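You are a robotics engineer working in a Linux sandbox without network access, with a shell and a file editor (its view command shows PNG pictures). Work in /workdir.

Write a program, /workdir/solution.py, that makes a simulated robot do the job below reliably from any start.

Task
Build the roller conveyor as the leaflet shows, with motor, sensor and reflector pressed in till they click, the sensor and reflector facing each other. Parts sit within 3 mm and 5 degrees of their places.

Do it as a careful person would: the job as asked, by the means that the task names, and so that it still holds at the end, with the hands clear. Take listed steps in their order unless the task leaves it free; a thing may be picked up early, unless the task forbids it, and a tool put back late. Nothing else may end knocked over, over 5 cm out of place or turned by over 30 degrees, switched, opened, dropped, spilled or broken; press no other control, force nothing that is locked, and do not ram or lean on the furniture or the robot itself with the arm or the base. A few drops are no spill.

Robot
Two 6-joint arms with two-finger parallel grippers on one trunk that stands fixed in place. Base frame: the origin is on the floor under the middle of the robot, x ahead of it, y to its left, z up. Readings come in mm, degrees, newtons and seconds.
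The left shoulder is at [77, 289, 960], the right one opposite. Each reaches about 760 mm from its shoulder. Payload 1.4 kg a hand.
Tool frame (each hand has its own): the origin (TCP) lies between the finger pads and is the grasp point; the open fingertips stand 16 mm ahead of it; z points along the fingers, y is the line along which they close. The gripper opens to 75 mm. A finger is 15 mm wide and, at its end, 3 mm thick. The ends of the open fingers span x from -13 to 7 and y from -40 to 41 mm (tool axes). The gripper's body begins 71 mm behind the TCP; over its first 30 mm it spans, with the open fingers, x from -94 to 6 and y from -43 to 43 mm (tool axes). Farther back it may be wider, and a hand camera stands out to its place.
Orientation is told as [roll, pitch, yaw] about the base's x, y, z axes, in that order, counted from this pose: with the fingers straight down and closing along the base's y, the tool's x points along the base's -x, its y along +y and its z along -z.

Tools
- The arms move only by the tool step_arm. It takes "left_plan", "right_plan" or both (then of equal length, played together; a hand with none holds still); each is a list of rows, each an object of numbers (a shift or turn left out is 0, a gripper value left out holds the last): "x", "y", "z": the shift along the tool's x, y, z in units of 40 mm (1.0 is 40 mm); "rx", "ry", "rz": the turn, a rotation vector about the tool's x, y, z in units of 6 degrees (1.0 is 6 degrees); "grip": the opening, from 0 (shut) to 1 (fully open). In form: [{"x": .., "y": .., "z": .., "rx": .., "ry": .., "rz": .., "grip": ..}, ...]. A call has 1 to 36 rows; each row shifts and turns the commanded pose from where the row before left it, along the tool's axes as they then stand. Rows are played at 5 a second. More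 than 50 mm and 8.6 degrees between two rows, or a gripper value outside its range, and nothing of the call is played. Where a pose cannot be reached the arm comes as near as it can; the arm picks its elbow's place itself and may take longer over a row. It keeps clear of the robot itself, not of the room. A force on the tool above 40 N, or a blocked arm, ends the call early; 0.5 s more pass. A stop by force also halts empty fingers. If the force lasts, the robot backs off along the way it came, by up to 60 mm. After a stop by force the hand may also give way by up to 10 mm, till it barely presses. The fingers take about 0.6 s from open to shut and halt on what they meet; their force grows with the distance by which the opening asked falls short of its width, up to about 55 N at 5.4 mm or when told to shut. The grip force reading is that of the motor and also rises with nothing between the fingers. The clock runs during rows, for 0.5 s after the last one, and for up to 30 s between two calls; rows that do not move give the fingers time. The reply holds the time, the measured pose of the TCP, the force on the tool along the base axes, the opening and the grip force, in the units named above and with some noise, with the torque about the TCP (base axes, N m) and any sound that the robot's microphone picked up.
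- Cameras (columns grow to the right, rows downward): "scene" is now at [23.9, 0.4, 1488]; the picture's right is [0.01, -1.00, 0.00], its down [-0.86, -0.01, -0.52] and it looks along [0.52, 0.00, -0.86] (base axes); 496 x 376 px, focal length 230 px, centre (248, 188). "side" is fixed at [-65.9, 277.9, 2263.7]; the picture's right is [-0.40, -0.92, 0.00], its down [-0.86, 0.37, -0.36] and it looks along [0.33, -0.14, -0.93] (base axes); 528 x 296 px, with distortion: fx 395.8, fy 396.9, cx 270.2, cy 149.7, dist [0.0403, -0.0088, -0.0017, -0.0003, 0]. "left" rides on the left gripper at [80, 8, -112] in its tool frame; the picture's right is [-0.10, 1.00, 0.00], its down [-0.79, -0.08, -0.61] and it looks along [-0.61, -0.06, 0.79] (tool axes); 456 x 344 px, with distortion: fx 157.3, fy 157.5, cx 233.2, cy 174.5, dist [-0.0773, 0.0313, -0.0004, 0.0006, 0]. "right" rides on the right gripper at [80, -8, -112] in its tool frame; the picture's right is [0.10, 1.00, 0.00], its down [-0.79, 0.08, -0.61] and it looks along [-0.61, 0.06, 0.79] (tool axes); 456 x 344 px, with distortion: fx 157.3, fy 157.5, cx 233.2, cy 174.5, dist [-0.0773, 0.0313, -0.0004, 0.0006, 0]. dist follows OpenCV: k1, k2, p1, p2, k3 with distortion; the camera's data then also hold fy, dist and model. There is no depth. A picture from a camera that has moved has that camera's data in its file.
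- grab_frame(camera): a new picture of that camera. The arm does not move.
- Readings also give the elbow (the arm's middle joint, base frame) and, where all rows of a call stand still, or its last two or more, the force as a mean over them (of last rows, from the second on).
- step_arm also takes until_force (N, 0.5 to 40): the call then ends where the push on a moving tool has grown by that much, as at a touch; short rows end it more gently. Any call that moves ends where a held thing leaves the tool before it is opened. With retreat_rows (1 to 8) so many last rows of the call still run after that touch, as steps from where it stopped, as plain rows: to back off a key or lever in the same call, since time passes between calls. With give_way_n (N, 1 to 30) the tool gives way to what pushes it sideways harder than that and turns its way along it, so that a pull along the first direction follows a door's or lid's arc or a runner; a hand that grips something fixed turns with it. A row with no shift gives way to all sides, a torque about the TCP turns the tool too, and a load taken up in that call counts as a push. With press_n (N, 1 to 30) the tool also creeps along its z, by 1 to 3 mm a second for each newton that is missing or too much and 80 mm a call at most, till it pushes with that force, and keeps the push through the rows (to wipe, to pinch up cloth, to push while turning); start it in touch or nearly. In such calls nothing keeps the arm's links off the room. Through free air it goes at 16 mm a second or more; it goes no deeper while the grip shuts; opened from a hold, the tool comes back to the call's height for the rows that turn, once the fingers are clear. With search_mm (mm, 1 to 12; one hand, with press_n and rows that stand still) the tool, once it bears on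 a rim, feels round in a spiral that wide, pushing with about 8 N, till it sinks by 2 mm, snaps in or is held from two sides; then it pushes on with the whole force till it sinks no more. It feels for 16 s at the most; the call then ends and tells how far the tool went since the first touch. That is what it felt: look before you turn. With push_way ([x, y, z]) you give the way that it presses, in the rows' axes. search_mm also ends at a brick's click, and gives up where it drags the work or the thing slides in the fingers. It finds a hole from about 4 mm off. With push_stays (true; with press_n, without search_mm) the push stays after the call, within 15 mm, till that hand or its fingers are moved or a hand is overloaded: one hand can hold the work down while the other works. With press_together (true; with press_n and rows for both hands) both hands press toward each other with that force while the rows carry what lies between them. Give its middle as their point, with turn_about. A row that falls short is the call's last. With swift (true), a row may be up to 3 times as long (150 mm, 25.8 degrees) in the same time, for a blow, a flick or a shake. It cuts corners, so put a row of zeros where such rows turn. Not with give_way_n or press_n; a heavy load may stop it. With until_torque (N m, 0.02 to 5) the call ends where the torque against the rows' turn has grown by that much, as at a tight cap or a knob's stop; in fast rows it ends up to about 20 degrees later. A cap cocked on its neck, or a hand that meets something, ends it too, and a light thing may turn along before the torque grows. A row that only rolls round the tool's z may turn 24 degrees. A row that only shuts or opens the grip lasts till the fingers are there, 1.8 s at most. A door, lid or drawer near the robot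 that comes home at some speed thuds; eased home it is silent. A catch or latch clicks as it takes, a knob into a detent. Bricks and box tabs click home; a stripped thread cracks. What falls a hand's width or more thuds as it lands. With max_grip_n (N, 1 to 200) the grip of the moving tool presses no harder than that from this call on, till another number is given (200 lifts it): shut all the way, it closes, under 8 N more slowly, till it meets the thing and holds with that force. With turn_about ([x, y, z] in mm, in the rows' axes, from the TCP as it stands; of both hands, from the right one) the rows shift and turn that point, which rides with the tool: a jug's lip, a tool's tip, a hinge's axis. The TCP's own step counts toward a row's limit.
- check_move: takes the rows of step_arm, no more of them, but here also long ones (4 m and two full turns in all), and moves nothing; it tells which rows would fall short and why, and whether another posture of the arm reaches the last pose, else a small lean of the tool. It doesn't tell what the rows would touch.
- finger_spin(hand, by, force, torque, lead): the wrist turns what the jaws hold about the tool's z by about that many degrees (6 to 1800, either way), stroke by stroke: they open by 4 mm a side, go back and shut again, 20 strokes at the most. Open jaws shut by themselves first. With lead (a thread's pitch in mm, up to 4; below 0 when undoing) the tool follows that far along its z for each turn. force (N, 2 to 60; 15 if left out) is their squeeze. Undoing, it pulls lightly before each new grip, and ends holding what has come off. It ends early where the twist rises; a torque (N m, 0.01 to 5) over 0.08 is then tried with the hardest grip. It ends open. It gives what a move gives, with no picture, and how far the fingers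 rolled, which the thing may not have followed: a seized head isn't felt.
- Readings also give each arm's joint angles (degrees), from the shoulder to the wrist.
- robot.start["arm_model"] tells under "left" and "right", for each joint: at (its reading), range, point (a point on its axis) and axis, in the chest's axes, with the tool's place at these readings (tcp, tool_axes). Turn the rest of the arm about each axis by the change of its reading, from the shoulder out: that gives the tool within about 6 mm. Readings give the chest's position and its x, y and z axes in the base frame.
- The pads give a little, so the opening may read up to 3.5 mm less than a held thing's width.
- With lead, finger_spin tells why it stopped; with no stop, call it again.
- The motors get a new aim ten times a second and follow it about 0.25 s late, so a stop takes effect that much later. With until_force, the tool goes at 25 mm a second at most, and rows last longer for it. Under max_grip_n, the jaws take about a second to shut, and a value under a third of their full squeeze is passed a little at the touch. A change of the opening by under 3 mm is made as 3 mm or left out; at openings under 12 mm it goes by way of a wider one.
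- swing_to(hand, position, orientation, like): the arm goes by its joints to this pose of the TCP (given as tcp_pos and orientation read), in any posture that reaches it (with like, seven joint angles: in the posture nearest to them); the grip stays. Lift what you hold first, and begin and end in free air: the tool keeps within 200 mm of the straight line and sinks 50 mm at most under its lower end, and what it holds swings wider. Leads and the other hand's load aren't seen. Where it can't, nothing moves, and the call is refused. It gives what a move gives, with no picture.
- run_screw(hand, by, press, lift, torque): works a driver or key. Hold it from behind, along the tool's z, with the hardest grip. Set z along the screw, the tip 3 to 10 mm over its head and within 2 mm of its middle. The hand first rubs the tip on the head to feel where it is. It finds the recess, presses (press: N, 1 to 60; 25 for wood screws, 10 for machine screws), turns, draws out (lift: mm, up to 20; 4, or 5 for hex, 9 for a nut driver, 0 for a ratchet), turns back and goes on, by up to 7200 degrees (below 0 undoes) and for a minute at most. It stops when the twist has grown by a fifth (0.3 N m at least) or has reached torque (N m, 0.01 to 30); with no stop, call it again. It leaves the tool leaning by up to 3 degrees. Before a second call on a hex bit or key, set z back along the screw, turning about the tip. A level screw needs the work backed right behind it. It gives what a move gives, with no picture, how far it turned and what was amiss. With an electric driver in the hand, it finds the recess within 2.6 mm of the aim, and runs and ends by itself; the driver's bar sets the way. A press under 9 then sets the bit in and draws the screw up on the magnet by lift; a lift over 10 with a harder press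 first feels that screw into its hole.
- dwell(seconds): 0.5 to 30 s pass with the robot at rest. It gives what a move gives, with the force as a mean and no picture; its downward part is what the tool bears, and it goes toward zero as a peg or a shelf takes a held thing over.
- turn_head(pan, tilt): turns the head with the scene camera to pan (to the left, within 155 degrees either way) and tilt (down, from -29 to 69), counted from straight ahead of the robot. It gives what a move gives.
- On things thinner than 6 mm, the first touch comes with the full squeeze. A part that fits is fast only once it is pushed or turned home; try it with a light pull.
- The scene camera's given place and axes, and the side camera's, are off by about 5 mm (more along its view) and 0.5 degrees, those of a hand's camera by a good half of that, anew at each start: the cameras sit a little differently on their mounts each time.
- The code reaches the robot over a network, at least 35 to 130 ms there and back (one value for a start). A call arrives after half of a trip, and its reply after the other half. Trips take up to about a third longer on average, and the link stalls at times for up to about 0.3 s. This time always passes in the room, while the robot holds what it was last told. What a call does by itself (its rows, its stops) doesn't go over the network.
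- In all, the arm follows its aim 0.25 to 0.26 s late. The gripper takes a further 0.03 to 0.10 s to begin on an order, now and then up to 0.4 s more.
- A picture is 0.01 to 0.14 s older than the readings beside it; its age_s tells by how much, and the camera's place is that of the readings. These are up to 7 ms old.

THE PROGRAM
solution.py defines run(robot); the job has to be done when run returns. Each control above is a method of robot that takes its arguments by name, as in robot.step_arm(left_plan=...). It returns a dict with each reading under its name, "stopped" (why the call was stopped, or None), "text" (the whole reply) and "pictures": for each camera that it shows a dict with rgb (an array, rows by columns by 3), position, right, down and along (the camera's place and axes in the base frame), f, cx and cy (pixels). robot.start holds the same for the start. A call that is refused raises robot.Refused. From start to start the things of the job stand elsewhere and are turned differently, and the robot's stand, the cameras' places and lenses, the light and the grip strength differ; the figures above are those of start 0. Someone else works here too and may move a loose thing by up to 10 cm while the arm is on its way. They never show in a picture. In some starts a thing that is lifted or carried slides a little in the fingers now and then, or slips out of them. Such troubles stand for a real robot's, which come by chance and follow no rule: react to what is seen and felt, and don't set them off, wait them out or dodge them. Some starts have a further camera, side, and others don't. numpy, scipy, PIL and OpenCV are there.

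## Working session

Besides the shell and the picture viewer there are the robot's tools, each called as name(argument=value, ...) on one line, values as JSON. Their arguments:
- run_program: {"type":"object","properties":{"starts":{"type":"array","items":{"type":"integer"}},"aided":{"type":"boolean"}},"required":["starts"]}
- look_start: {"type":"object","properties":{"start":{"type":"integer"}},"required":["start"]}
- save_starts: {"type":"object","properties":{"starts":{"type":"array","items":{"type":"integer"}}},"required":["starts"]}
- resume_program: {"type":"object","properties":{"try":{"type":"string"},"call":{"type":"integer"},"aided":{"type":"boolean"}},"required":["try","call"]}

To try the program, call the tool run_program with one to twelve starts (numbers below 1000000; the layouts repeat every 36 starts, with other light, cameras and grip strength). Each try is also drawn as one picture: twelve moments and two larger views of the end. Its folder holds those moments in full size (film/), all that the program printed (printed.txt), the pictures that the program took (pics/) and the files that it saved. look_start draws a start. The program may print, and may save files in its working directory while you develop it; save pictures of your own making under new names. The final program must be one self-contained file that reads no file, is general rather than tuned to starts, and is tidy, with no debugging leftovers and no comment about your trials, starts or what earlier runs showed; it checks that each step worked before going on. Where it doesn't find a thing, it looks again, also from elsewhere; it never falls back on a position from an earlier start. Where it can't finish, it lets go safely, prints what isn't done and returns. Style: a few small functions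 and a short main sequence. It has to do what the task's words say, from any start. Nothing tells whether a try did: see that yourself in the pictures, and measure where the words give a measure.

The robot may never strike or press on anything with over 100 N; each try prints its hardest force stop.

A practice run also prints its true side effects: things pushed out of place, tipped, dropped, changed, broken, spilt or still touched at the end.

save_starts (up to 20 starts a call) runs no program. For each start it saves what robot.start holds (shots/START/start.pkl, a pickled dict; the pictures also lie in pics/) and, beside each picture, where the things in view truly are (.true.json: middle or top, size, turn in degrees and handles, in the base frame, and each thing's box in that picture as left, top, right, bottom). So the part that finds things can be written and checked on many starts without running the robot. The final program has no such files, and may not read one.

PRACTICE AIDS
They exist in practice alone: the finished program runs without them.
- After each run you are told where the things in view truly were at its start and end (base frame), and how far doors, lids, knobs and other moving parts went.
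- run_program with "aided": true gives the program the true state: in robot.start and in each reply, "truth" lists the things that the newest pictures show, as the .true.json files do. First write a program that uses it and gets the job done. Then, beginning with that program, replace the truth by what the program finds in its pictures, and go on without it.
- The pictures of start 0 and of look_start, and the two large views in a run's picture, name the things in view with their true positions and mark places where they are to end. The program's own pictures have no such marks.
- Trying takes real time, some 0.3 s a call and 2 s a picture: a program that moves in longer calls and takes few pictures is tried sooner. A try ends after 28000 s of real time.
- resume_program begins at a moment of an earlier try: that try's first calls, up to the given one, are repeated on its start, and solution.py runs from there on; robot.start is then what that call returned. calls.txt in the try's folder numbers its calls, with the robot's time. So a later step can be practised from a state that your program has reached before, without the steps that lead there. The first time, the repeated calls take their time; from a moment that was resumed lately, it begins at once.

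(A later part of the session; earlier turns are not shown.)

```bash
cd /workdir; cat src/p3_shapes.py src/p4_plan.py
```

```text
# ---------------------------------------------------------------- shapes of the things

class Solid:
    """A convex polygon drawn out along an axis."""

    def __init__(self, colour, polygon, low, high, axis=2, smooth=False):
        polygon = np.array(polygon, np.float32)
        polygon = polygon if cv2.contourArea(polygon, True) > 0 else polygon[::-1]
        e = np.eye(3)[axis]
        ring = polygon @ np.eye(3)[[(axis + 1) % 3, (axis + 2) % 3]]
        A, B = ring + low * e, ring + high * e
        N = np.cross(np.roll(ring, -1, 0) - ring, e)
        N /= norm(N, axis=1)[:, None]
        self.colour, self.corners, self.axis = colour, np.r_[A, B], e
        self.planes = np.r_[np.c_[N, (N * A).sum(1)], [np.r_[e, high], np.r_[-e, -low]]]
        self.edges = []      # two ends, the normals of the two faces, whether it shows only as an outline
        for i in range(len(N)):
            self.edges += [(A[i - 1], A[i], N[i - 1], -e, False), (B[i - 1], B[i], N[i - 1], e, False),
                           (A[i], B[i], N[i - 1], N[i], smooth)]

    def holds(self, points, slack=0.0):
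        return (points @ self.planes[:, :3].T - self.planes[:, 3]).max(1) < slack

    def patches(self, step):
        """Rows of [point, normal, area] spread over the faces."""
        for plane in self.planes:
            n = plane[:3]
            u = np.roll(self.axis, 1) if abs(n @ self.axis) > 0.5 else self.axis
            axes = np.array([u, np.cross(n, u)])
            face = self.corners[np.abs(self.corners @ n - plane[3]) < 1e-3] @ axes.T
            size = np.ptp(face, axis=0)
            counts = np.ceil(size / step).astype(int)
            cells = (np.array(list(np.ndindex(*counts))) + 0.5) * size / counts + face.min(0)
            for point in cells @ axes + n * plane[3]:
                if self.holds(point[None], 1e-3)[0]:
                    yield np.r_[point, n, (size / counts).prod()]


def box(colour, x, y, z):
    """Each extent is a pair of bounds or a half width."""
    (x0, x1), (y0, y1) = [(-v, v) if np.isscalar(v) else v for v in (x, y)]
    return Solid(colour, [(x0, y0), (x1, y0), (x1, y1), (x0, y1)], *z)


def circle(a, b, radius, count):
    t = np.arange(count) * 2 * np.pi / count
    return np.c_[np.cos(t), np.sin(t)] * radius * (1 + (np.pi / count) ** 2 / 4) + (a, b)


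def rod(colour, a, b, radius, low, high, axis=2, count=8):
    return Solid(colour, circle(a, b, radius, count), low, high, axis, smooth=True)


def socket(colour, x, y, outer, wall, z):
    (x0, x1), (y0, y1) = (x - outer[0], x + outer[0]), (y - outer[1], y + outer[1])
    return ([box(colour, (x0, x1), span, z) for span in ((y0, y0 + wall), (y1 - wall, y1))]
            + [box(colour, span, (y0 + wall, y1 - wall), z) for span in ((x0, x0 + wall), (x1 - wall, x1))])


def hole(x, y, z, radius):
    """The edges round a hole in a level face."""
    points, up = np.c_[circle(x, y, radius, 10), np.full(10, z)], np.array([0, 0, 1.0])
    return [(points[i - 1], points[i], up, up, False) for i in range(10)]


class Shape:
    """Points along the edges and on the faces of some solids, to be compared with pictures."""

    def __init__(self, solids, marks=(), step=5.0):
        self.solids = solids
        self.corners = np.concatenate([s.corners for s in solids])
        self.middle = (self.corners.min(0) + self.corners.max(0)) / 2
        self.radius = norm(self.corners - self.middle, axis=1).max()
        rows = []
        for a, b, n1, n2, smooth in [e for s in solids for e in s.edges] + list(marks):
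            length = norm(b - a)
            count = max(1, round(length / step))
            rows += [np.r_[a + (b - a) * (k + 0.5) / count, (b - a) / length, n1, n2, smooth, length / count]
                     for k in range(count)]
        rows = np.array(rows)
        P, t, n1, n2 = (rows[:, i:i + 3] for i in (0, 3, 6, 9))
        bend = (n1 * n2).sum(1)[:, None]
        across = [(m * bend - n) / np.sqrt(np.maximum(1 - bend ** 2, 1e-9)) for m, n in ((n1, n2), (n2, n1))]
        first, second = self.holds(P + 0.05 * (n1 + across[0])), self.holds(P + 0.05 * (n2 + across[1]))
        ahead = self.holds(P + 0.05 * (n1 + n2))
        keep = (~first & ~second & ~ahead) | ((first ^ second) & ahead & (rows[:, 12] == 0))
        self.points, self.tangents, self.normals = P[keep], t[keep], np.stack([n1, n2])[:, keep]
        self.smooth, self.lengths, self.drawn = rows[keep, 12] > 0, rows[keep, 13], bend[keep, 0] > 0.999
        faces = [(row, s.colour) for s in solids for row in s.patches(step if step < 4 else 2 * step)]
        faces = [(row, colour) for row, colour in faces if not self.holds(row[None, :3] + 0.05 * row[3:6])[0]]
        self.patches, self.colours = np.array([f[0] for f in faces]), np.array([f[1] for f in faces])

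    def holds(self, points):
        return np.any([s.holds(points) for s in self.solids], 0)

    def hides(self, eye, points, grow=-0.08):
        """Which points the solids hide from the eye, all in the shape's frame."""
        hidden = np.zeros(len(points), bool)
        for solid in self.solids:
            N, d = solid.planes[:, :3], solid.planes[:, 3:] + grow
            here, there = N @ points.T - d, (N @ eye)[:, None] - d
            t = here / (here - there + 1e-12)
            enter = np.where(here > 0, np.where(there > 0, 2, t), 0).max(0)
            hidden |= enter < np.where((here <= 0) & (there > 0), t, 1).min(0)
        return hidden


def bed_shape():
    solids = [box('slate', 140, 105, (-7.5, 0))]
    solids += [rod('steel', x, y, 2.5, 0, 12.6) for x in (-80, 80) for y in (-61, 61)]
    solids += socket('red', 40, 88, (10.5, 10.5), 3, (0, 12.2)) + socket('blue', 40, -88, (10.5, 10.5), 3, (0, 12.2))
    return Shape(solids + socket('steel', -80, 0, (17.6, 23.7), 2.4, (0, 4.6)))


def frame_shape():
    cuts = [(-106, 2.4)] + [(x, 3.4) for x in SLOTS] + [(106, 2.4)]
    ends = [-120] + [x + s * w for x, w in cuts for s in (-1, 1)] + [120]
    teeth = [Solid('steel', [(42.7, a), (55.6, a), (58.8, a + 2), (58.8, b - 2), (55.6, b), (42.7, b)], -3, 3, axis=1)
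             for a, b in zip(ends[::2], ends[1::2])]
    pins = [rod('steel', x, 0, 2.5, 58.8, 69.7) for x in (-60, 60)]
    return Shape([box('steel', 120, 3, (0, 42.7)), box('steel', 120, (3, 26), (0, 5))] + teeth + pins,
                 hole(-80, 15, 5, 3.6) + hole(80, 15, 5, 3.6))


def roller_shape(colour):
    return Shape([rod(colour, 0, 0, 11, -40.5, 40.5, axis=0, count=16)]
                 + [rod('steel', 0, 0, 2.5, *span, axis=0) for span in ((-52, -40.5), (40.5, 52))], step=4)


def motor_shape():
    return Shape([box('black', 20, 14, (0, 30)), box('steel', 11, 14.1, (8.6, 30.1)),
                  rod('orange', 0, 21, 13, 25, 37, axis=0, count=16)], step=3)


def post_shape(*head):
    return Shape([box('steel', 7, 7, (0, 10)), box('steel', 12, 12, (10, 14)), box('steel', 7, 7, (14, 74)), *head], step=3)


def leaflet_shape():
    face = np.array([(0, 0), (265, 135), (264, 137), (-1, 2)])
    return Shape([Solid('paper', face, -210, 210, axis=1)], step=12)


def grasps(width, points, pitches, spins=(0, 180), facing=np.eye(4)):
    """Tool poses on a part, with the pads' middle at these (x, z), each with its width and its cost."""
    return [(facing @ shift(x, 0, z) @ turn('z', spin) @ turn('y', pitch) @ DOWN @ shift(z=-PAD), width,
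             extra + (min(abs(pitch), 45) / 30) ** 2)
            for x, z, extra in points for spin in spins for pitch in pitches]


def give(leans, skews=(0,), lean_cost=1.0):
    """Leans and skews of the hand which a part follows as the fingers shut, cheapest first, with their cost."""
    return sorted([(lean, skew, lean_cost * (lean / 12) ** 2 + (skew / 12) ** 2 + bool(lean or skew))
                   for lean in leans for skew in skews], key=lambda option: option[2])


def tipped(degrees, half_width):
    """A part's pose on one of its long bottom edges, from which it falls flat, and the cost of that."""
    edge = shift(y=-np.sign(degrees) * half_width)
    return edge @ turn('x', degrees) @ inv(edge), (degrees / 15) ** 2


class Kind:
    """What all things of one sort share. Parts lie along their x; posts face along it."""

    def __init__(self, name, shape, bulk, grips=(), slack=give([0]), rests=(np.eye(4),), tips=(), half_turn=False):
        self.name, self.shape, self.slack, self.rests, self.half_turn = name, shape, slack, rests, half_turn
        self.tips = [(np.eye(4), 0), *tips]
        self.twins = [np.eye(4)] + [turn('z', 180)] * (not half_turn)      # turns after which it looks much the same
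        self.marking = ()                        # the light and the dark colour that tell these apart
        self.bulk = np.array(bulk, float)        # rounded boxes: middle, half size, radius
        self.balls = np.c_[shape.points[::4], np.zeros(len(shape.points[::4]))]
        self.grips, self.widths, self.costs = [np.array(v) for v in zip(*grips)] or [None] * 3


PAD = 8.0                                        # the pads' middle lies this far ahead of the TCP
SLOTS = [-80, -40, 0, 40, 80]
PITCHES = [-50, -42, -34, -26, -18, -9, 0, 12, 24, 34]
ALL_ROUND = range(-180, 180, 9)
LEANS, SKEWS = [0, -10, 10, -20, 20, -30, 30], [0, -15, 15, -30, 30]
POST_PITCHES = [-66, -58] + PITCHES + [44]
POST_BULK = [(0, 0, 37, 7, 7, 37, 0), (0, 0, 12, 12, 12, 2, 0)]

BED = Kind('bed', bed_shape(), [(0, 0, -5, 140, 105, 5, 0), (40, 88, 6, 10.5, 10.5, 6, 0),
                                (40, -88, 6, 10.5, 10.5, 6, 0), (-80, 0, 2, 17.6, 23.7, 2.6, 0)]
           + [(x, y, 6, 0, 0, 6, 2.5) for x in (-80, 80) for y in (-61, 61)], rests=[shift(z=11.3)])
LEAFLET = Kind('leaflet', leaflet_shape(), [(100 + z / 4, 0, z + 13, 100 - z / 4, 212, 14, 0) for z in range(0, 260, 27)])
MOUNT = Kind('mount', Shape([box('black', 160, 430, (0, 70))], step=60), [(0, 0, 35, 165, 430, 38, 0)])
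CRADLE = Kind('cradle', Shape([box('wood', 115, 35, (0, 9))], step=7), [(0, 0, 6, 115, 35, 6.5, 0)], half_turn=True)
STAND = Kind('stand', Shape([box('wood', 60, 25, (0, 8))]), [(0, 0, 4, 60, 25, 4, 0), (0, 0, 9, 44, 12, 9, 0)],
             half_turn=True)
FRAME = Kind('side frame', frame_shape(),
             [(0, 0, 29.5, 120, 3, 29.5, 0), (0, 14.5, 2.5, 120, 11.5, 2.5, 0)]
             + [(x, 0, 63, 0, 0, 4.5, 2.5) for x in (-60, 60)],
             grasps(6, [(x, 40, (x / 40) ** 2) for x in (0, -20, 20, -55, 55, -95, 95)], PITCHES), give(LEANS, SKEWS))
RAIL = Kind('guide rail', Shape([box('yellow', 95, 7, (0, 16))], hole(-60, 0, 16, 3) + hole(60, 0, 16, 3)),
            [(0, 0, 8, 95, 7, 8, 0)],
            grasps(14, [(x, 11, (x / 30) ** 2) for x in (0, -30, 30, -70, 70)], PITCHES),
            give(LEANS[:5], SKEWS), half_turn=True)
ROLLER, DRIVE_ROLLER = (
    Kind(name, roller_shape(colour), [(0, 0, 0, 34, 0, 0, 11), (0, 0, 0, 50, 0, 0, 2.5)],
         grasps(22, [(x, z, (x / 15) ** 2 + (z / 3) ** 2) for x in (0, -25, 25) for z in (0, 2.5, 4.5)], PITCHES),
         give(LEANS, SKEWS + [-45, 45], 0.5), [shift(z=11)], [tipped(a, 0) for a in (-20, 20)], True)
    for name, colour in (('steel roller', 'steel'), ('drive roller', 'green')))
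STOP = Kind('end stop', Shape([box('red', 56, 1.8, (14, 59.8)), box('red', 41.4, 7, (0, 14)),
                               box('black', 30, 5.5, (42, 60))], step=4),
            [(0, 0, 37, 56, 2, 23, 0), (0, 0, 7, 41.5, 7, 7, 0), (0, 0, 51, 30, 5.5, 9, 0)],
            grasps(11, [(x, 50, (x / 15) ** 2) for x in (0, -18, 18)], PITCHES), give(LEANS, SKEWS), half_turn=True)
MOTOR = Kind('motor', motor_shape(), [(0, 0, 15, 20, 14, 15, 0), (31, 0, 21, 3, 8, 8, 4)],
             grasps(28, [(0, 20, 0)], PITCHES)
             + grasps(57, [(0, 0, 1)], ALL_ROUND, facing=flat(8.5, 0, 19, 90))
             + [g for s in (-90, 90) for g in grasps(30, [(0, 3, 0)], PITCHES, facing=shift(z=15) @ turn('x', s))],
             give(LEANS[:5], SKEWS), [np.eye(4), shift(z=31.7) @ turn('y', -5.1) @ turn('x', 180)]
             + [shift(z=14) @ turn('x', s) for s in (-90, 90)],
             [tipped(a, 14) for a in (-25, -12, 12, 25)])
SENSOR = Kind('sensor', post_shape(box('blue', 13, 10, (74, 104)), box('paper', (-9.3, 0.5), 2.9, (104, 104.2)),
                                   Solid('paper', [(0.5, -7.7), (11.4, 0), (0.5, 7.7)], 104, 104.2)),
              POST_BULK + [(1, 0, 89, 14, 10, 15, 0)],
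              grasps(20, [(0, 88, 0)], POST_PITCHES) + grasps(14, [(0, 55, 1)], POST_PITCHES[:4], (0, 90, 180, 270))
              + grasps(27, [(0.5, 92, 1)], POST_PITCHES, (90, 270)), give([0, -6, 6]))
REFLECTOR = Kind('reflector', post_shape(box('black', 5, 14, (74, 104)), box('red', (5, 7), 13, (75, 103))),
                 POST_BULK + [(1, 0, 89, 6, 14, 15, 0)],
                 grasps(28, [(0, 88, 0.5)], POST_PITCHES) + grasps(14, [(0, 55, 1)], POST_PITCHES[:4], (0, 90, 180, 270))
                 + grasps(12, [(1, 88, 0)], POST_PITCHES, (90, 270)), give([0, -6, 6]))
LEAFLET.twins, MOTOR.twins = [np.eye(4)], [shift(z=15) @ turn('x', a) @ shift(z=-15) for a in (0, 90, 180, 270)]
MOTOR.marking, SENSOR.marking, REFLECTOR.marking = ('steel', 'black'), ('paper', 'blue'), ('red', 'black')


class Thing:
    def __init__(self, kind, pose):
        self.kind, self.pose = kind, pose
        self.fitted = False
        self.votes = 0.0         # for each of its twins, from close views
        self.failed = []         # grasps that did not work on it

    @property
    def middle(self):
        return apply(self.pose, self.kind.shape.middle[None])[0]

    def spots(self, count=12):
        """Some points spread over the thing."""
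        points = self.kind.shape.points
        return apply(self.pose, points[np.linspace(0, len(points) - 1, count).astype(int)])


# ---------------------------------------------------------------- where a hand can go

FINGER = [(14.5, -7, 3), (8, -12, 4.3), (0, -16, 5.7), (-11, -24, 7.7), (-23, -35, 12.5), (-36, -49, 18), (-48, -72, 23)]
SWEPT = 6.0                                      # room, in mm, that the bulky parts of an arm keep


def finger_balls(opening):
    """Balls [x, y, z, radius] that fill the fingers; FINGER holds their z, back edge and thickness."""
    balls = np.array([(x, side, z, thick / 2) for z, back, thick in FINGER for side in (-1, 1)
                      for x in np.linspace(back + thick / 2, 5.5 - thick / 2, int((5 - back) / max(thick, 7)) + 2)])
    balls = np.tile(balls, np.shape(opening) + (1, 1))
    balls[..., 1] *= np.expand_dims(opening, -1) / 2 + balls[..., 3]
    return balls


BODY_BALLS = np.array([(x, y, z, 13) for x in range(-84, 0, 20) for y in (-32, -11, 11, 32) for z in (-68, -92)]
                      + [(80, 0, -112, 20), (55, 0, -120, 14), (30, 0, -120, 14), (-44, 0, -130, 45)], float)


def moved(T, balls):
    centres = apply(T, balls[..., :3])
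    return np.concatenate([centres, np.broadcast_to(balls[..., 3:], centres.shape[:-1] + (1,))], -1)


def arm_balls(chain, q, opening):
    """Balls that fill the arm from the elbow to the fingertips."""
    F = chain.frames(q)
    links = [moved(F[..., 2, :, :], np.array([(x, 0, 60.0, 45) for x in range(60, 250, 45)])),
             moved(F[..., 4, :, :], np.array([(0, 0, 0.0, 42), (45, 0, 0, 38)])), moved(F[..., 6, :, :], BODY_BALLS)]
    links = np.concatenate(links, -2) + [0, 0, 0, SWEPT]
    return np.concatenate([links, moved(F[..., 6, :, :], finger_balls(opening))], -2)


def clearance(balls, things, floor=TABLE):
    """The least gap from each set of balls to the table and these things, if it is under 60 mm."""
    P, r = balls[..., :3].reshape(-1, 3), balls[..., 3].ravel()
    gaps = np.minimum(P[:, 2] - floor - r, 60)
    for thing in things:
        local, bulk = apply(inv(thing.pose), P), thing.kind.bulk
        reach = (np.abs(bulk[:, :3]) + bulk[:, 3:6] + bulk[:, 6:]).max(0)
        near = np.flatnonzero((np.abs(local) - reach).max(1) - r < gaps)
        for box in bulk:
            d = np.abs(local[near] - box[:3]) - box[3:6]
            gaps[near] = np.minimum(gaps[near], norm(np.maximum(d, 0), axis=1) + np.minimum(d.max(1), 0) - box[6] - r[near])
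    return gaps.reshape(balls.shape[:-1]).min(-1)


def screened(eyes, points, things):
    """The share of these points that the things' bulk hides from each eye."""
    hidden = np.zeros((len(eyes), len(points)), bool)
    for thing in things:
        a, b = apply(inv(thing.pose), eyes)[:, None], apply(inv(thing.pose), points)
        for box in thing.kind.bulk:
            t = np.array([(box[:3] + side * (box[3:6] + 0.8 * box[6]) - a) / (b - a + 1e-9) for side in (-1, 1)])
            hidden |= np.maximum(t.min(0).max(-1), 0) < np.minimum(t.max(0).min(-1), 0.98)
    return hidden.mean(1)


def strain(chain, q):
    """Grows as joints come near their limits or the arm gets straight; infinite beyond."""
    low = np.maximum(chain.low + 5, [-100, -35, -66, -180, -70, -180])
    room = np.minimum(q - low, np.minimum(chain.high - 5, [100, 100, 80, 0, 70, 180]) - q)
    cost = (np.maximum(1 - room / 18, 0) ** 2).sum(-1) * 4 + (q[..., 5] / 120) ** 2 / 2
    return np.where((room > 0).all(-1), cost, np.inf)


def effort(chain, poses, openings, things, safety=0.8):
    """The cost of having the tool at these poses: strain, and nearness to things."""
    q = chain.solve(poses).reshape(-1, 6)
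    openings = np.broadcast_to(openings, poses.shape[:-2]).ravel()
    cost = strain(chain, q)
    reached = np.flatnonzero(np.isfinite(cost))
    for some in np.split(reached, range(500, len(reached), 500)):
        gaps = clearance(arm_balls(chain, q[some], openings[some]), things)
        cost[some] += np.where(gaps > safety, 3 * np.maximum(1 - (gaps - safety) / 4.2, 0) ** 2, np.inf)
    return cost.reshape(poses.shape[:-2])


# ---------------------------------------------------------------- which grasp takes a part to its place

REGRASP = 6.0                                    # the cost of setting a part down again

Take = namedtuple('Take', 'cost arm grasp tool opening')


def opened(width, margin):
    return np.minimum(width + 2 * margin, 75)


def best_take(chains, part, after, things):
    """The cheapest way to grasp the part, given what each arm and grasp will cost afterwards."""
    kind, best = part.kind, Take(np.inf, 0, 0, None, None)
    exact = part.pose @ kind.grips
    pads = exact @ shift(z=PAD)
    about = flat(*pads[:, :3, 3].T, np.degrees(np.arctan2(pads[:, 0, 1], -pads[:, 1, 1])))
    drawbacks = kind.costs + 8 * screened((exact @ shift(80, 0, -112))[:, :3, 3], part.spots(), things)
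    np.add.at(drawbacks, part.failed, 3)
    for lean, skew, extra in kind.slack:
        tools = about @ turn('z', skew) @ turn('x', lean) @ inv(about) @ exact
        for (arm, chain), (margin, penalty) in itertools.product(enumerate(chains), ((10, 0), (5, 1))):
            cost = after[arm] + drawbacks + extra + penalty
            worth = np.flatnonzero(cost < best.cost)
            wide = opened(kind.widths[worth], margin + abs(skew) / 3 + abs(lean) / 5)
            cost = cost[worth] + effort(chain, tools[worth], wide, things + [part])
            if (cost < best.cost).any():
                i = cost.argmin()
                best = Take(cost[i], arm, worth[i], tools[worth[i]], wide[i])
    return best


def put_costs(chains, kind, places, things):
    """The cost of letting go at each of these poses of the part, by place, arm and grasp."""
    return np.stack([effort(chain, places[:, None] @ kind.grips, opened(kind.widths, 4), things) for chain in chains], 1)


def free_places(part, things, count=6):
    """Poses in which the part could be set down, spread over the free table."""
    x, y = (v.ravel() for v in np.mgrid[250:521:15, -480:481:15])
    gaps = clearance(np.stack([x, y, 0 * x + TABLE + 10, 0 * x + 80], -1)[:, None], things, 0)
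    spots = []
    for _ in range(count):
        best = gaps.argmax()
        spots.append((x[best], y[best]))
        gaps = np.where(np.hypot(x - x[best], y - y[best]) < 120, -np.inf, gaps)
    rests = [r for r in part.kind.rests if r[2, 2] > 0.9 or norm(r[2, :3] - part.pose[2, :3]) < 0.5]
    places = np.array([flat(*spot, TABLE, yaw) @ rest for spot in spots for rest in rests for yaw in range(0, 360, 30)])
    return places[clearance(moved(places, part.kind.balls), things, 0) > 15]


def detours(chains, part, seated, things):
    """Poses for letting go of the part over the table, and the cost of going on from each in one or two moves."""
    kind, spots = part.kind, free_places(part, things)
    again = put_costs(chains, kind, spots, things) + kind.costs + REGRASP
    onward = (again + seated).min((1, 2))
    places = np.concatenate([spots @ tip for tip, _ in kind.tips])
    extra = np.repeat([cost for _, cost in kind.tips], len(spots))
    puts = put_costs(chains, kind, places, things) + extra[:, None, None]
    twice = (again + (puts + np.tile(onward, len(kind.tips))[:, None, None]).min(0)).min((1, 2))
    onward = np.tile(np.minimum(onward, twice), len(kind.tips))
    return places, onward + extra, (puts + onward[:, None, None]).min(0)


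def plan_take(chains, part, seats, things):
    """The grasp to begin with: one that also suits a seat, or else one that leads there by way of the table."""
    seated = put_costs(chains, part.kind, seats, things).min(0)
    take = best_take(chains, part, seated, things)
    if take.cost > REGRASP + 3:
        take = best_take(chains, part, np.minimum(seated, detours(chains, part, seated, things)[2]), things)
    return take
```

```bash
cd /workdir; cat src/p5_vision.py src/p6_hand.py
```

```text
# ---------------------------------------------------------------- fitting shapes to the edges in pictures

def camera_pose(picture):
    u, _, v = np.linalg.svd(np.array([picture[k] for k in ('right', 'down', 'along')]).T)
    T = shift(*picture['position'])
    T[:3, :3] = u @ v
    return T


class View:
    """A picture with its camera, and a mask of the pixels that show the room."""

    def __init__(self, picture):
        self.rgb, self.pose = picture['rgb'], camera_pose(picture)
        self.f = np.array([picture['f'], picture.get('fy', picture['f'])])
        self.centre = np.array([picture['cx'], picture['cy']]) - 0.5
        self.dist = np.array(picture.get('dist', np.zeros(5)), float)
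        self.light = cv2.GaussianBlur(255 * (self.rgb.astype(np.float32) / 255) ** 2, (0, 0), 0.6)
        rows, columns = np.indices(self.rgb.shape[:2])
        self.mask = np.uint8(norm((np.dstack([columns, rows]) - self.centre) / self.f, axis=2) < 1.25)
        self.mask[:3] = self.mask[-3:] = self.mask[:, :3] = self.mask[:, -3:] = 0

    def pixels(self, points, pose=None):
        x, y, z = np.moveaxis(apply(inv(self.pose if pose is None else pose), points), -1, 0)
        x, y = np.clip(np.array([x, y]) / np.maximum(z, 1e-3), -9, 9)
        r = np.minimum(x * x + y * y, 4)
        k1, k2, p1, p2, k3 = self.dist
        g = 1 + r * (k1 + r * (k2 + r * k3))
        return np.stack([x * g + 2 * p1 * x * y + p2 * (r + 2 * x * x),
                         y * g + p1 * (r + 2 * y * y) + 2 * p2 * x * y], -1) * self.f + self.centre

    def outline(self, points, mask, value=0, grow=2):
        """Paint the outline of a convex body into a mask."""
        hull = cv2.convexHull(self.pixels(points).round().astype(np.int32))
        cv2.fillConvexPoly(mask, hull, value)
        cv2.polylines(mask, [hull], True, value, 2 * grow + 1)

    def cover(self, balls):
        """Mask out what lies behind these balls."""
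        star = np.array(list(itertools.product((-1, 0, 1), repeat=3)))
        star = star / np.maximum(norm(star, axis=1), 1)[:, None]
        for ball in balls[apply(inv(self.pose), balls[:, :3])[:, 2] > balls[:, 3] + 10]:
            self.outline(ball[:3] + (ball[3] + 2) * star, self.mask, grow=1)


def sample(image, pixels, how=cv2.INTER_LINEAR):
    grid = np.atleast_3d(pixels.T).T if pixels.ndim == 2 else pixels
    values = cv2.remap(image, np.ascontiguousarray(grid, np.float32), None, how) if pixels.size else image[:1, :0]
    return values[0] if pixels.ndim == 2 else values


def unhidden(view, points, things):
    """Which of these points the camera can see past the hand and the things."""
    seen = sample(view.mask, view.pixels(points), cv2.INTER_NEAREST) > 0
    for thing in things:
        shape, back = thing.kind.shape, inv(thing.pose)
        eye, local = (back @ view.pose)[:3, 3], apply(back, points)
        rays = (local - eye) / norm(local - eye, axis=1)[:, None]
        near = np.flatnonzero(seen & (norm(np.cross(rays, shape.middle - eye), axis=1) < shape.radius))
        if len(near):
            seen[near] = ~shape.hides(eye, local[near])
    return seen


Edges = namedtuple('Edges', 'points tangents lengths sizes')


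def visible_edges(view, group, others=()):
    """The edge points of a group of things that show in a view. Creases count less than outlines."""
    rows = []
    for thing in group:
        shape = thing.kind.shape
        a, b = (((inv(thing.pose) @ view.pose)[:3, 3] - shape.points) * shape.normals).sum(-1)
        shown = np.where(shape.smooth, a * b < 0, (a > 0) | (b > 0))
        rows.append(np.c_[apply(thing.pose, shape.points), shape.tangents @ thing.pose[:3, :3].T, shape.lengths,
                          np.where((a * b < 0) | shape.drawn, 1, 0.3)][shown])
    rows = np.concatenate(rows)
    rows = rows[unhidden(view, rows[:, :3], [*group, *others])]
    return Edges(rows[:, :3], rows[:, 3:6], rows[:, 6], rows[:, 7])


def nearest_edge(view, pixels, normals, blur):
    """How far along each normal the likeliest edge lies, and how far to trust it."""
    steps = np.arange(-int(2.5 * blur + 2), int(2.5 * blur + 2) + 0.1, 0.5)
    lines, aside = pixels[:, None] + steps[:, None] * normals[:, None], normals[:, None, ::-1] * [-1.2, 1.2]
    light = sum(sample(view.light, lines + k * aside) for k in (-1, 0, 1)) / 3
    slope = norm(light[:, 2:] - light[:, :-2], axis=2) / 1.73
    a, b, c = slope[:, :-2], slope[:, 1:-1], slope[:, 2:]
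    peak = (b > a) & (b >= c)
    offsets = steps[2:-2] + 0.25 * peak * (c - a) / np.maximum(2 * b - a - c, 1e-6)
    contrast = b / (2 * light[:, 2:-2].mean(2) + 12.5)
    trust = peak * contrast ** 2 / (contrast ** 2 + 0.035 ** 2) * np.exp(-0.5 * (offsets / blur) ** 2)
    rank = trust * np.sqrt(contrast)
    best = np.arange(len(rank)), rank.argmax(1)
    return offsets[best], trust[best] * rank[best] / (rank.sum(1) + 1e-9)


Match = namedtuple('Match', 'slopes offsets weights size')


def match(view, edges, motion, frame, blur):
    """Compare edge points, moved by a motion, with the picture. Slopes are pixels per twist of the moved frame."""
    if not len(edges.points):
        return Match(np.zeros((0, 6)), np.zeros(0), np.zeros(0), 0.0)
    local, frame = apply(inv(frame), edges.points), motion @ frame
    pixels = view.pixels(apply(frame, local + 0.1 * np.eye(4)[:, None, 1:]))
    pixels, slopes = pixels[0], np.moveaxis(pixels[1:] - pixels[0], 0, -1) * 10
    along = (slopes @ (edges.tangents @ (inv(motion) @ frame)[:3, :3])[..., None])[..., 0]
    scale = norm(along, axis=1) + 1e-9
    normals = along[:, ::-1] * [1, -1] / scale[:, None]
    offsets, trust = nearest_edge(view, pixels, normals, blur)
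    across, sizes = (normals[:, None] @ slopes)[:, 0], edges.sizes * np.minimum(scale * edges.lengths / 3, 1.5)
    return Match(np.c_[across, np.cross(local, across)], offsets, trust * sizes, sizes.sum())


Fit = namedtuple('Fit', 'motion quality size information')
COARSE, FINE = (5, 5, 3.5, 3.5, 2.5, 2, 1.4, 1, 1), (2, 1.4, 1.4, 1, 1, 1)


def fit(views, group, frame, leeway, blurs=FINE, others=(), edges=None):
    """The motion that lays a group of things onto their edges in the views.

    The leeway tells how far, in mm and degrees along the axes of the frame, the group is likely to be off."""
    prior, state = np.diag(1 / (np.array(leeway) * np.repeat([1, np.pi / 180], 3)) ** 2), np.eye(4)
    edges = edges or [visible_edges(view, group, others) for view in views]
    for blur in blurs:
        matches = [match(view, e, frame @ state @ inv(frame), frame, blur) for view, e in zip(views, edges)]
        slopes, offsets, weights = (np.concatenate(column) for column in list(zip(*matches))[:3])
        pull = slopes.T * weights / blur ** 2
        state = state @ twist(np.linalg.solve(pull @ slopes + prior, pull @ offsets - prior @ untwist(state)))
    size = sum(m.size for m in matches)
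    return Fit(frame @ state @ inv(frame), weights.sum() / (size + 1e-9), size, pull @ slopes)


# ---------------------------------------------------------------- an arm with its camera

def finger_edges(opening):
    """Points on the fingers' outlines, in the tool's frame."""
    rows = []
    for a, b, count in (((4.9, 2.9, 16), (5.3, 7.7, -11.3), 6), ((5.3, 7.7, -11.3), (5.4, 22.9, -48), 10),
                        ((-12.2, -0.14, 8.8), (-49, 1.9, -32), 12)):
        for side in (1, -1):
            ends = (np.array([a, b]) + [0, opening / 2, 0]) * [1, side, 1]
            step = (ends[1] - ends[0]) / count
            rows += [np.r_[ends[0] + (k + 0.5) * step, step / norm(step), norm(step), 1] for k in range(count)]
    rows = np.array(rows)
    return Edges(rows[:, :3], rows[:, 3:6], rows[:, 6], rows[:, 7])


Bulk = namedtuple('Bulk', 'bulk')
SHOULDER = np.eye(6)[1]
SCATTER = np.array([0.04, 0.15, 0.18, 0.14, 0.08, 0.08])     # degrees by which a joint misses a small move


class Arm(Drive):
    """An arm whose readings are corrected by what its camera has seen. Poses and joints here are the true ones."""

    def __init__(self, robot, side):
        super().__init__(robot, side)
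        self.chain = Chain(robot.start, side)
        self.mount = inv(self.model.pose(self.q)) @ camera_pose(robot.start['pictures'][side])
        self.errors = np.zeros(24)    # joint offsets, their sag under the arm's weight, camera's and base's misplacement
        self.table = None            # the table's colour to this camera
        self.load = None             # the thing in the hand
        self.hold = None             # its pose in the tool's frame
        self.partner = None          # the other arm

    def true_joints(self, q, errors=None):
        errors = self.errors if errors is None else errors
        weight = self.model.levers(q, (self.model.pose(q) @ shift(-40, 0, -90))[..., :3, 3])[..., 2]
        return q + errors[:6] + errors[6:12] * weight / 400

    def camera(self, q, errors=None):
        errors = self.errors if errors is None else errors
        base = self.model.place @ twist(errors[18:]) @ inv(self.model.place)
        return base @ self.model.pose(self.true_joints(q, errors)) @ twist(errors[12:18]) @ self.mount

    def as_read(self, joints):
        q = joints - self.errors[:6]
        return q + joints - self.true_joints(q)

    @property
    def joints(self):
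        return self.true_joints(self.q)

    @property
    def pose(self):
        return self.chain.pose(self.joints)

    @property
    def held(self):
        return self.pose @ self.hold

    def balls(self, postures):
        return arm_balls(self.chain, np.array(postures), np.full(len(postures), self.width + 2))

    def body(self, postures, margin=0):
        """The room that this arm takes up in some postures, as a thing for the other arm to keep clear of."""
        upper = moved(self.chain.frames(postures[0])[1], np.array([(0, 0, z, 55.0) for z in (90, 180, 264)]))
        balls = np.r_[upper, self.balls(postures)[:, np.r_[:51, 51:115:4]].reshape(-1, 4)]
        return Thing(Bulk(np.c_[balls[:, :3], 0 * balls[:, :3], balls[:, 3] + margin]), np.eye(4))

    def look(self):
        """A view from the hand's camera, with both hands masked out."""
        view = View(self.robot.grab_frame(camera=self.side)['pictures'][self.side])
        q = self.model.solve(view.pose @ inv(self.mount))
        self.q = q if np.abs(q - self.q).max() < 3 else self.q
        view.q, view.opening, view.pose = self.q, self.width, self.camera(self.q)
        for side in (1, -1):
            finger = [(x, side * (self.width / 2 + y), z) for z, back, thick in [(16, -6, 3)] + FINGER[3:] + [(-58, -94, 26)]
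                      for x in (back, 5.5) for y in (0, thick)]
            view.outline(apply(self.pose, np.array(finger)), view.mask, grow=1)
        view.outline(apply(self.pose, box('black', (-94, 8), 46, (-101, -55)).corners), view.mask)
        view.cover(self.partner.balls([self.partner.joints])[0])
        return view

    def joints_for(self, poses):
        joints = self.chain.solve(np.array(poses))
        if np.isnan(joints).any():
            raise Trouble(f'the {self.side} arm does not reach')
        return joints

    def glide(self, poses, bend=None):
        """Move the tool through these poses."""
        self.follow(self.as_read(np.array(paced([self.joints, *self.joints_for(poses)], 3))), bend=bend)

    def pressing(self, force):
        """The bend of the joints that makes the held part push with this force."""
        return self.bend(np.array(force, float), self.hold[:3, 3])

    def miss(self, goal, point):
        """The twist, about a point, that is still wanting to a pose."""
        return untwist(shift(*-point) @ goal @ inv(self.pose) @ shift(*point))

    def settle(self, goal, point, within, arms=(60, 60, 80), tries=5, way=(0, 0, 1)):
        """Nudge the tool towards a pose, as judged at a point, with those joints that are worth their scatter.

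        Turns count with the arms as levers; a miss along the way on which the tool will come down counts little."""
        scale = np.diag([1, 1, 0.5 if way[2] == 1 else 0.2, *arms])
        scale[:2, 2] = -np.divide(way[:2], way[2])
        for _ in range(tries):
            levers, miss = scale @ self.chain.levers(self.joints, point).T * np.pi / 180, scale @ self.miss(goal, point)
            if norm(miss) < within:
                break
            options = []
            for used in np.array(list(itertools.product((0, 1), repeat=6))[1:]):
                step = np.linalg.lstsq(levers * used, miss, rcond=None)[0]
                options.append((norm(levers @ step - miss) ** 2 + norm(levers * used * SCATTER) ** 2, step))
            self.follow(paced([self.q, self.q + min(options, key=lambda option: option[0])[1]], 3))
            note('nudge', miss[:3], miss[3:], list(min(options, key=lambda option: option[0])[1]))  #dbg

    def poise(self, goal, point, arms):
        """Hold the tool just over a pose, so that the shoulder alone will swing it there."""
        joints = self.joints_for(goal)
        way = self.chain.levers(joints, point)[1, :3]
        over = self.chain.pose(joints + SHOULDER * np.degrees(6 / way[2]))
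        if gap(self.pose, over)[0] > 10:
            self.glide([over])
        self.settle(over, point, 0.75, arms, 8, way)
        note('aimed', self.miss(over, point), way / way[2])  #dbg

    def dip(self, depth, point):
        """Lower a point on the tool by the shoulder alone. The other joints stay stuck, so the way is exact."""
        angle = np.degrees(-depth / self.chain.levers(self.joints, point)[1, 2])
        self.follow(np.linspace(self.q, self.q + SHOULDER * angle, 5)[1:], bend=0)

    def over(self, tool, height):
        """The pose at a height over a tool pose, drawn in if need be."""
        return self.chain.pose(self.raised(self.joints_for(tool), tool[2, 3] + height)[-1]) if height > 0 else shift(z=height) @ tool

    def rise(self, height, opening=None):
        path = self.raised(self.joints, self.pose[2, 3] + height)
        self.follow(self.as_read(np.array(paced(path, 3))), opening)

    def raised(self, joints, height):
        """Postures that lift the tool straight up to a height, drawn in as far as the arm's length asks."""
        T, path = self.chain.pose(joints), [joints]
        inward = self.chain.base[:2] - T[:2, 3]
        pulls = np.outer(np.arange(0, 200, 3), inward / norm(inward)).T
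        for rise in np.linspace(0, height - T[2, 3], max(0, int(np.ceil((height - T[2, 3]) / 35))) + 1)[1:]:
            options = self.chain.solve(shift(*pulls, rise) @ T)
            path += list(np.clip(options[options[:, 2] > min(joints[2], -60)][:1], self.chain.low + 4, self.chain.high - 4))
        return path

    def tucked(self, joints):
        T = shift(*self.chain.base[:2], 0) @ turn('z', joints[0]) @ flat(340, 0, TABLE + 250, joints[5] * -1) @ DOWN
        return self.chain.solve(T)

    def route(self, goal, things):
        """The lowest way to these joints on which the arm and its load keep clear of all things."""
        options = [(height, ()) for height in (0, 90, 140, 190, 250)] + [(250, tucks) for tucks in ((0,), (1,), (0, 1))]
        best, partner = (-np.inf, None), self.partner.body([self.partner.joints])
        for height, tucks in options:
            up, down = self.raised(self.joints, TABLE + height), self.raised(goal, TABLE + height)[::-1]
            corners = [up[-1]] + [self.tucked((self.joints, goal)[i]) for i in tucks] + [down[0]]
            across = np.concatenate([np.linspace(a, b, int(np.abs(b - a).max() / 1.5) + 2)
                                     for a, b in zip(corners, corners[1:])])
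            room = np.minimum(clearance(self.balls(across), things),
                              clearance(self.balls([*up, *across[::2], *down]), [partner], 0).min())
            if self.load:
                room = np.minimum(room, clearance(moved(self.chain.pose(across) @ self.hold, self.load.kind.balls), things))
            if room.min() > best[0]:
                best = room.min(), paced(up, 5) + paced(corners) + paced(down, 5)
            if room.min() > 35:
                break
        if best[0] < 0:
            raise Trouble(f'no clear way for the {self.side} arm')
        return best[1]

    def travel(self, pose, things, opening=None):
        self.follow(self.as_read(np.array(self.route(self.joints_for(pose), things))), opening)

    def rest_pose(self):
        side = np.sign(self.chain.base[1])
        return flat(200, 560 * side, 980, 60 * side) @ DOWN


def viewpoint(arm, points, distance, things, screens, swivel=0, slant=20, safety=25, across=None):
    """A clear and easy tool pose from which the camera sees some points past the screens, and its cost.

    The view is to come from a side (swivel), or else to cross another line of sight."""
    target = points.mean(0)
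    heading = np.degrees(np.arctan2(*(target - arm.chain.base)[1::-1]))
    yaw, pitch, aim, scale = (v.ravel() for v in np.meshgrid(range(-90, 91, 15), range(-56, 33, 8), (2, 12, 22), (1, 1.2, 1.5, 1.9)))
    eye = shift(*arm.mount[:3, 3]) @ turn('y', -aim) @ shift(z=distance * scale)
    poses = shift(*target) @ turn('z', heading + yaw) @ turn('y', pitch) @ DOWN @ shift(*-eye[:, :3, 3].T)
    eyes = (poses @ arm.mount)[:, :3, 3]
    if across is None:
        cost = ((aim - pitch - slant) / 15) ** 2 + ((yaw - swivel) / 35) ** 2 + 10 * (scale - 1)
    else:
        cost = ((aim - pitch - slant) / 25) ** 2 + 12 * ((eyes - target) @ across / (distance * scale)) ** 2 + 5 * (scale - 1)
    cost += ((aim - 14) / 15) ** 2 + strain(arm.chain, arm.chain.solve(poses))
    best = np.inf, 0
    for some in np.split(np.argsort(cost), range(200, len(cost), 200)):
        if cost[some[0]] < best[0]:
            total = cost[some] + effort(arm.chain, poses[some], 75, things, safety) + 12 * screened(eyes[some], points, screens)
            best = min(best, (total.min(), some[total.argmin()]))
    return poses[best[1]], best[0]


# ---------------------------------------------------------------- calibration on the bed

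ERROR_MEANS = np.r_[np.zeros(7), -0.25, -0.2, -0.6, -1.2, np.zeros(9), -3, 0, -0.014, 0]
ERROR_SPREADS = np.r_[1.5, 0.8, 0.8, 2.5, 2.5, 2.5, 0.01, 0.2, 0.25, 0.3, 0.8, 0.01,
                      3, 3, 3, 0.004, 0.004, 0.004, 11, 9, 3, 0.006, 0.006, 1e-4]

Sighting = namedtuple('Sighting', 'q relative root')     # joints as read, the bed from the camera, and its weight


def root_of(information):
    return np.linalg.cholesky(information + 1e-9 * np.eye(6)).T


def sight_bed(view, bed, others):
    """Where the camera sees the bed, when the arm may still be some degrees off."""
    leeway, eye, fits = (15, 15, 15, 4, 4, 4), view.pose, []
    for a, b in sorted(itertools.product(range(-9, 10, 3), repeat=2), key=norm):
        view.pose = eye @ turn('x', a) @ turn('y', b)
        found = fit([view], [bed], bed.pose, leeway, COARSE, others)
        fits.append((found.quality * found.size, inv(found.motion) @ view.pose))
        if found.quality > 0.65 and found.size > 100:
            break
    view.pose = max(fits, key=lambda f: f[0])[1]
    found = fit([view], [bed], bed.pose, leeway, FINE, others)
    view.pose = inv(found.motion) @ view.pose
    return Sighting(view.q, inv(view.pose) @ bed.pose, root_of(found.information)) if found.quality > 0.55 else None


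def sight_fingers(arm, views):
    """How the camera sits on the hand, from the fingers' outlines: a twist and its weight."""
    views = [copy.copy(view) for view in views]
    for view in views:
        view.pose = arm.mount
    found = fit(views, [], np.eye(4), (2, 2, 3, 0.25, 0.25, 0.25), COARSE[2:] + FINE[3:],
                edges=[finger_edges(view.opening) for view in views])
    return untwist(inv(found.motion)), root_of(found.information) * np.sqrt(3 / len(views))


def calibrate(arm, sightings, fingers, bed):
    """Set the arm's errors so that it puts the bed where that is, from every viewpoint."""
    def misfit(errors):
        cameras = arm.camera(np.array([s.q for s in sightings]), errors)
        rows = [0.5 * s.root @ untwist(inv(camera @ s.relative) @ bed.pose) for s, camera in zip(sightings, cameras)]
        return np.concatenate(rows + [fingers[1] @ (errors[12:18] - fingers[0]), (errors - ERROR_MEANS) / ERROR_SPREADS])

    slopes = np.array([misfit(arm.errors + step) for step in np.diag(ERROR_SPREADS) / 100] - misfit(arm.errors)).T * 100
    for _ in range(8):
        rest = misfit(arm.errors)
        pull = slopes.T / np.sqrt(1 + (rest / 2) ** 2)
        arm.errors = arm.errors - ERROR_SPREADS * np.linalg.solve(pull @ slopes, pull @ rest)
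    arm.chain.place = arm.model.place @ twist(arm.errors[18:])


BED_VIEWS = [(360, 0, 20), (300, 60, 40), (300, -60, 40), (270, 70, 0), (270, -70, 0), (250, 0, 45), (250, 0, -5),
             (230, 90, 22), (230, -90, 22)]      # distance, swivel and slant


def learn_arm(arm, bed, things):
    """Look at the bed from all sides and calibrate the arm."""
    views, sightings = [], []
    for distance, swivel, slant in BED_VIEWS:
        pose, cost = viewpoint(arm, bed.middle[None], distance, things, [], swivel, slant, 20 if len(sightings) > 1 else 50)
        if np.isfinite(cost):
            arm.travel(pose, things)
            views.append(arm.look())
            sighting = sight_bed(views[-1], bed, [t for t in things if t is not bed])
            if sighting:
                sightings.append(sighting)
                calibrate(arm, sightings, sight_fingers(arm, views), bed)
    if len(sightings) < 4:
        raise Trouble(f'the {arm.side} camera does not find the bed')
    arm.table = table_colour(views)
```

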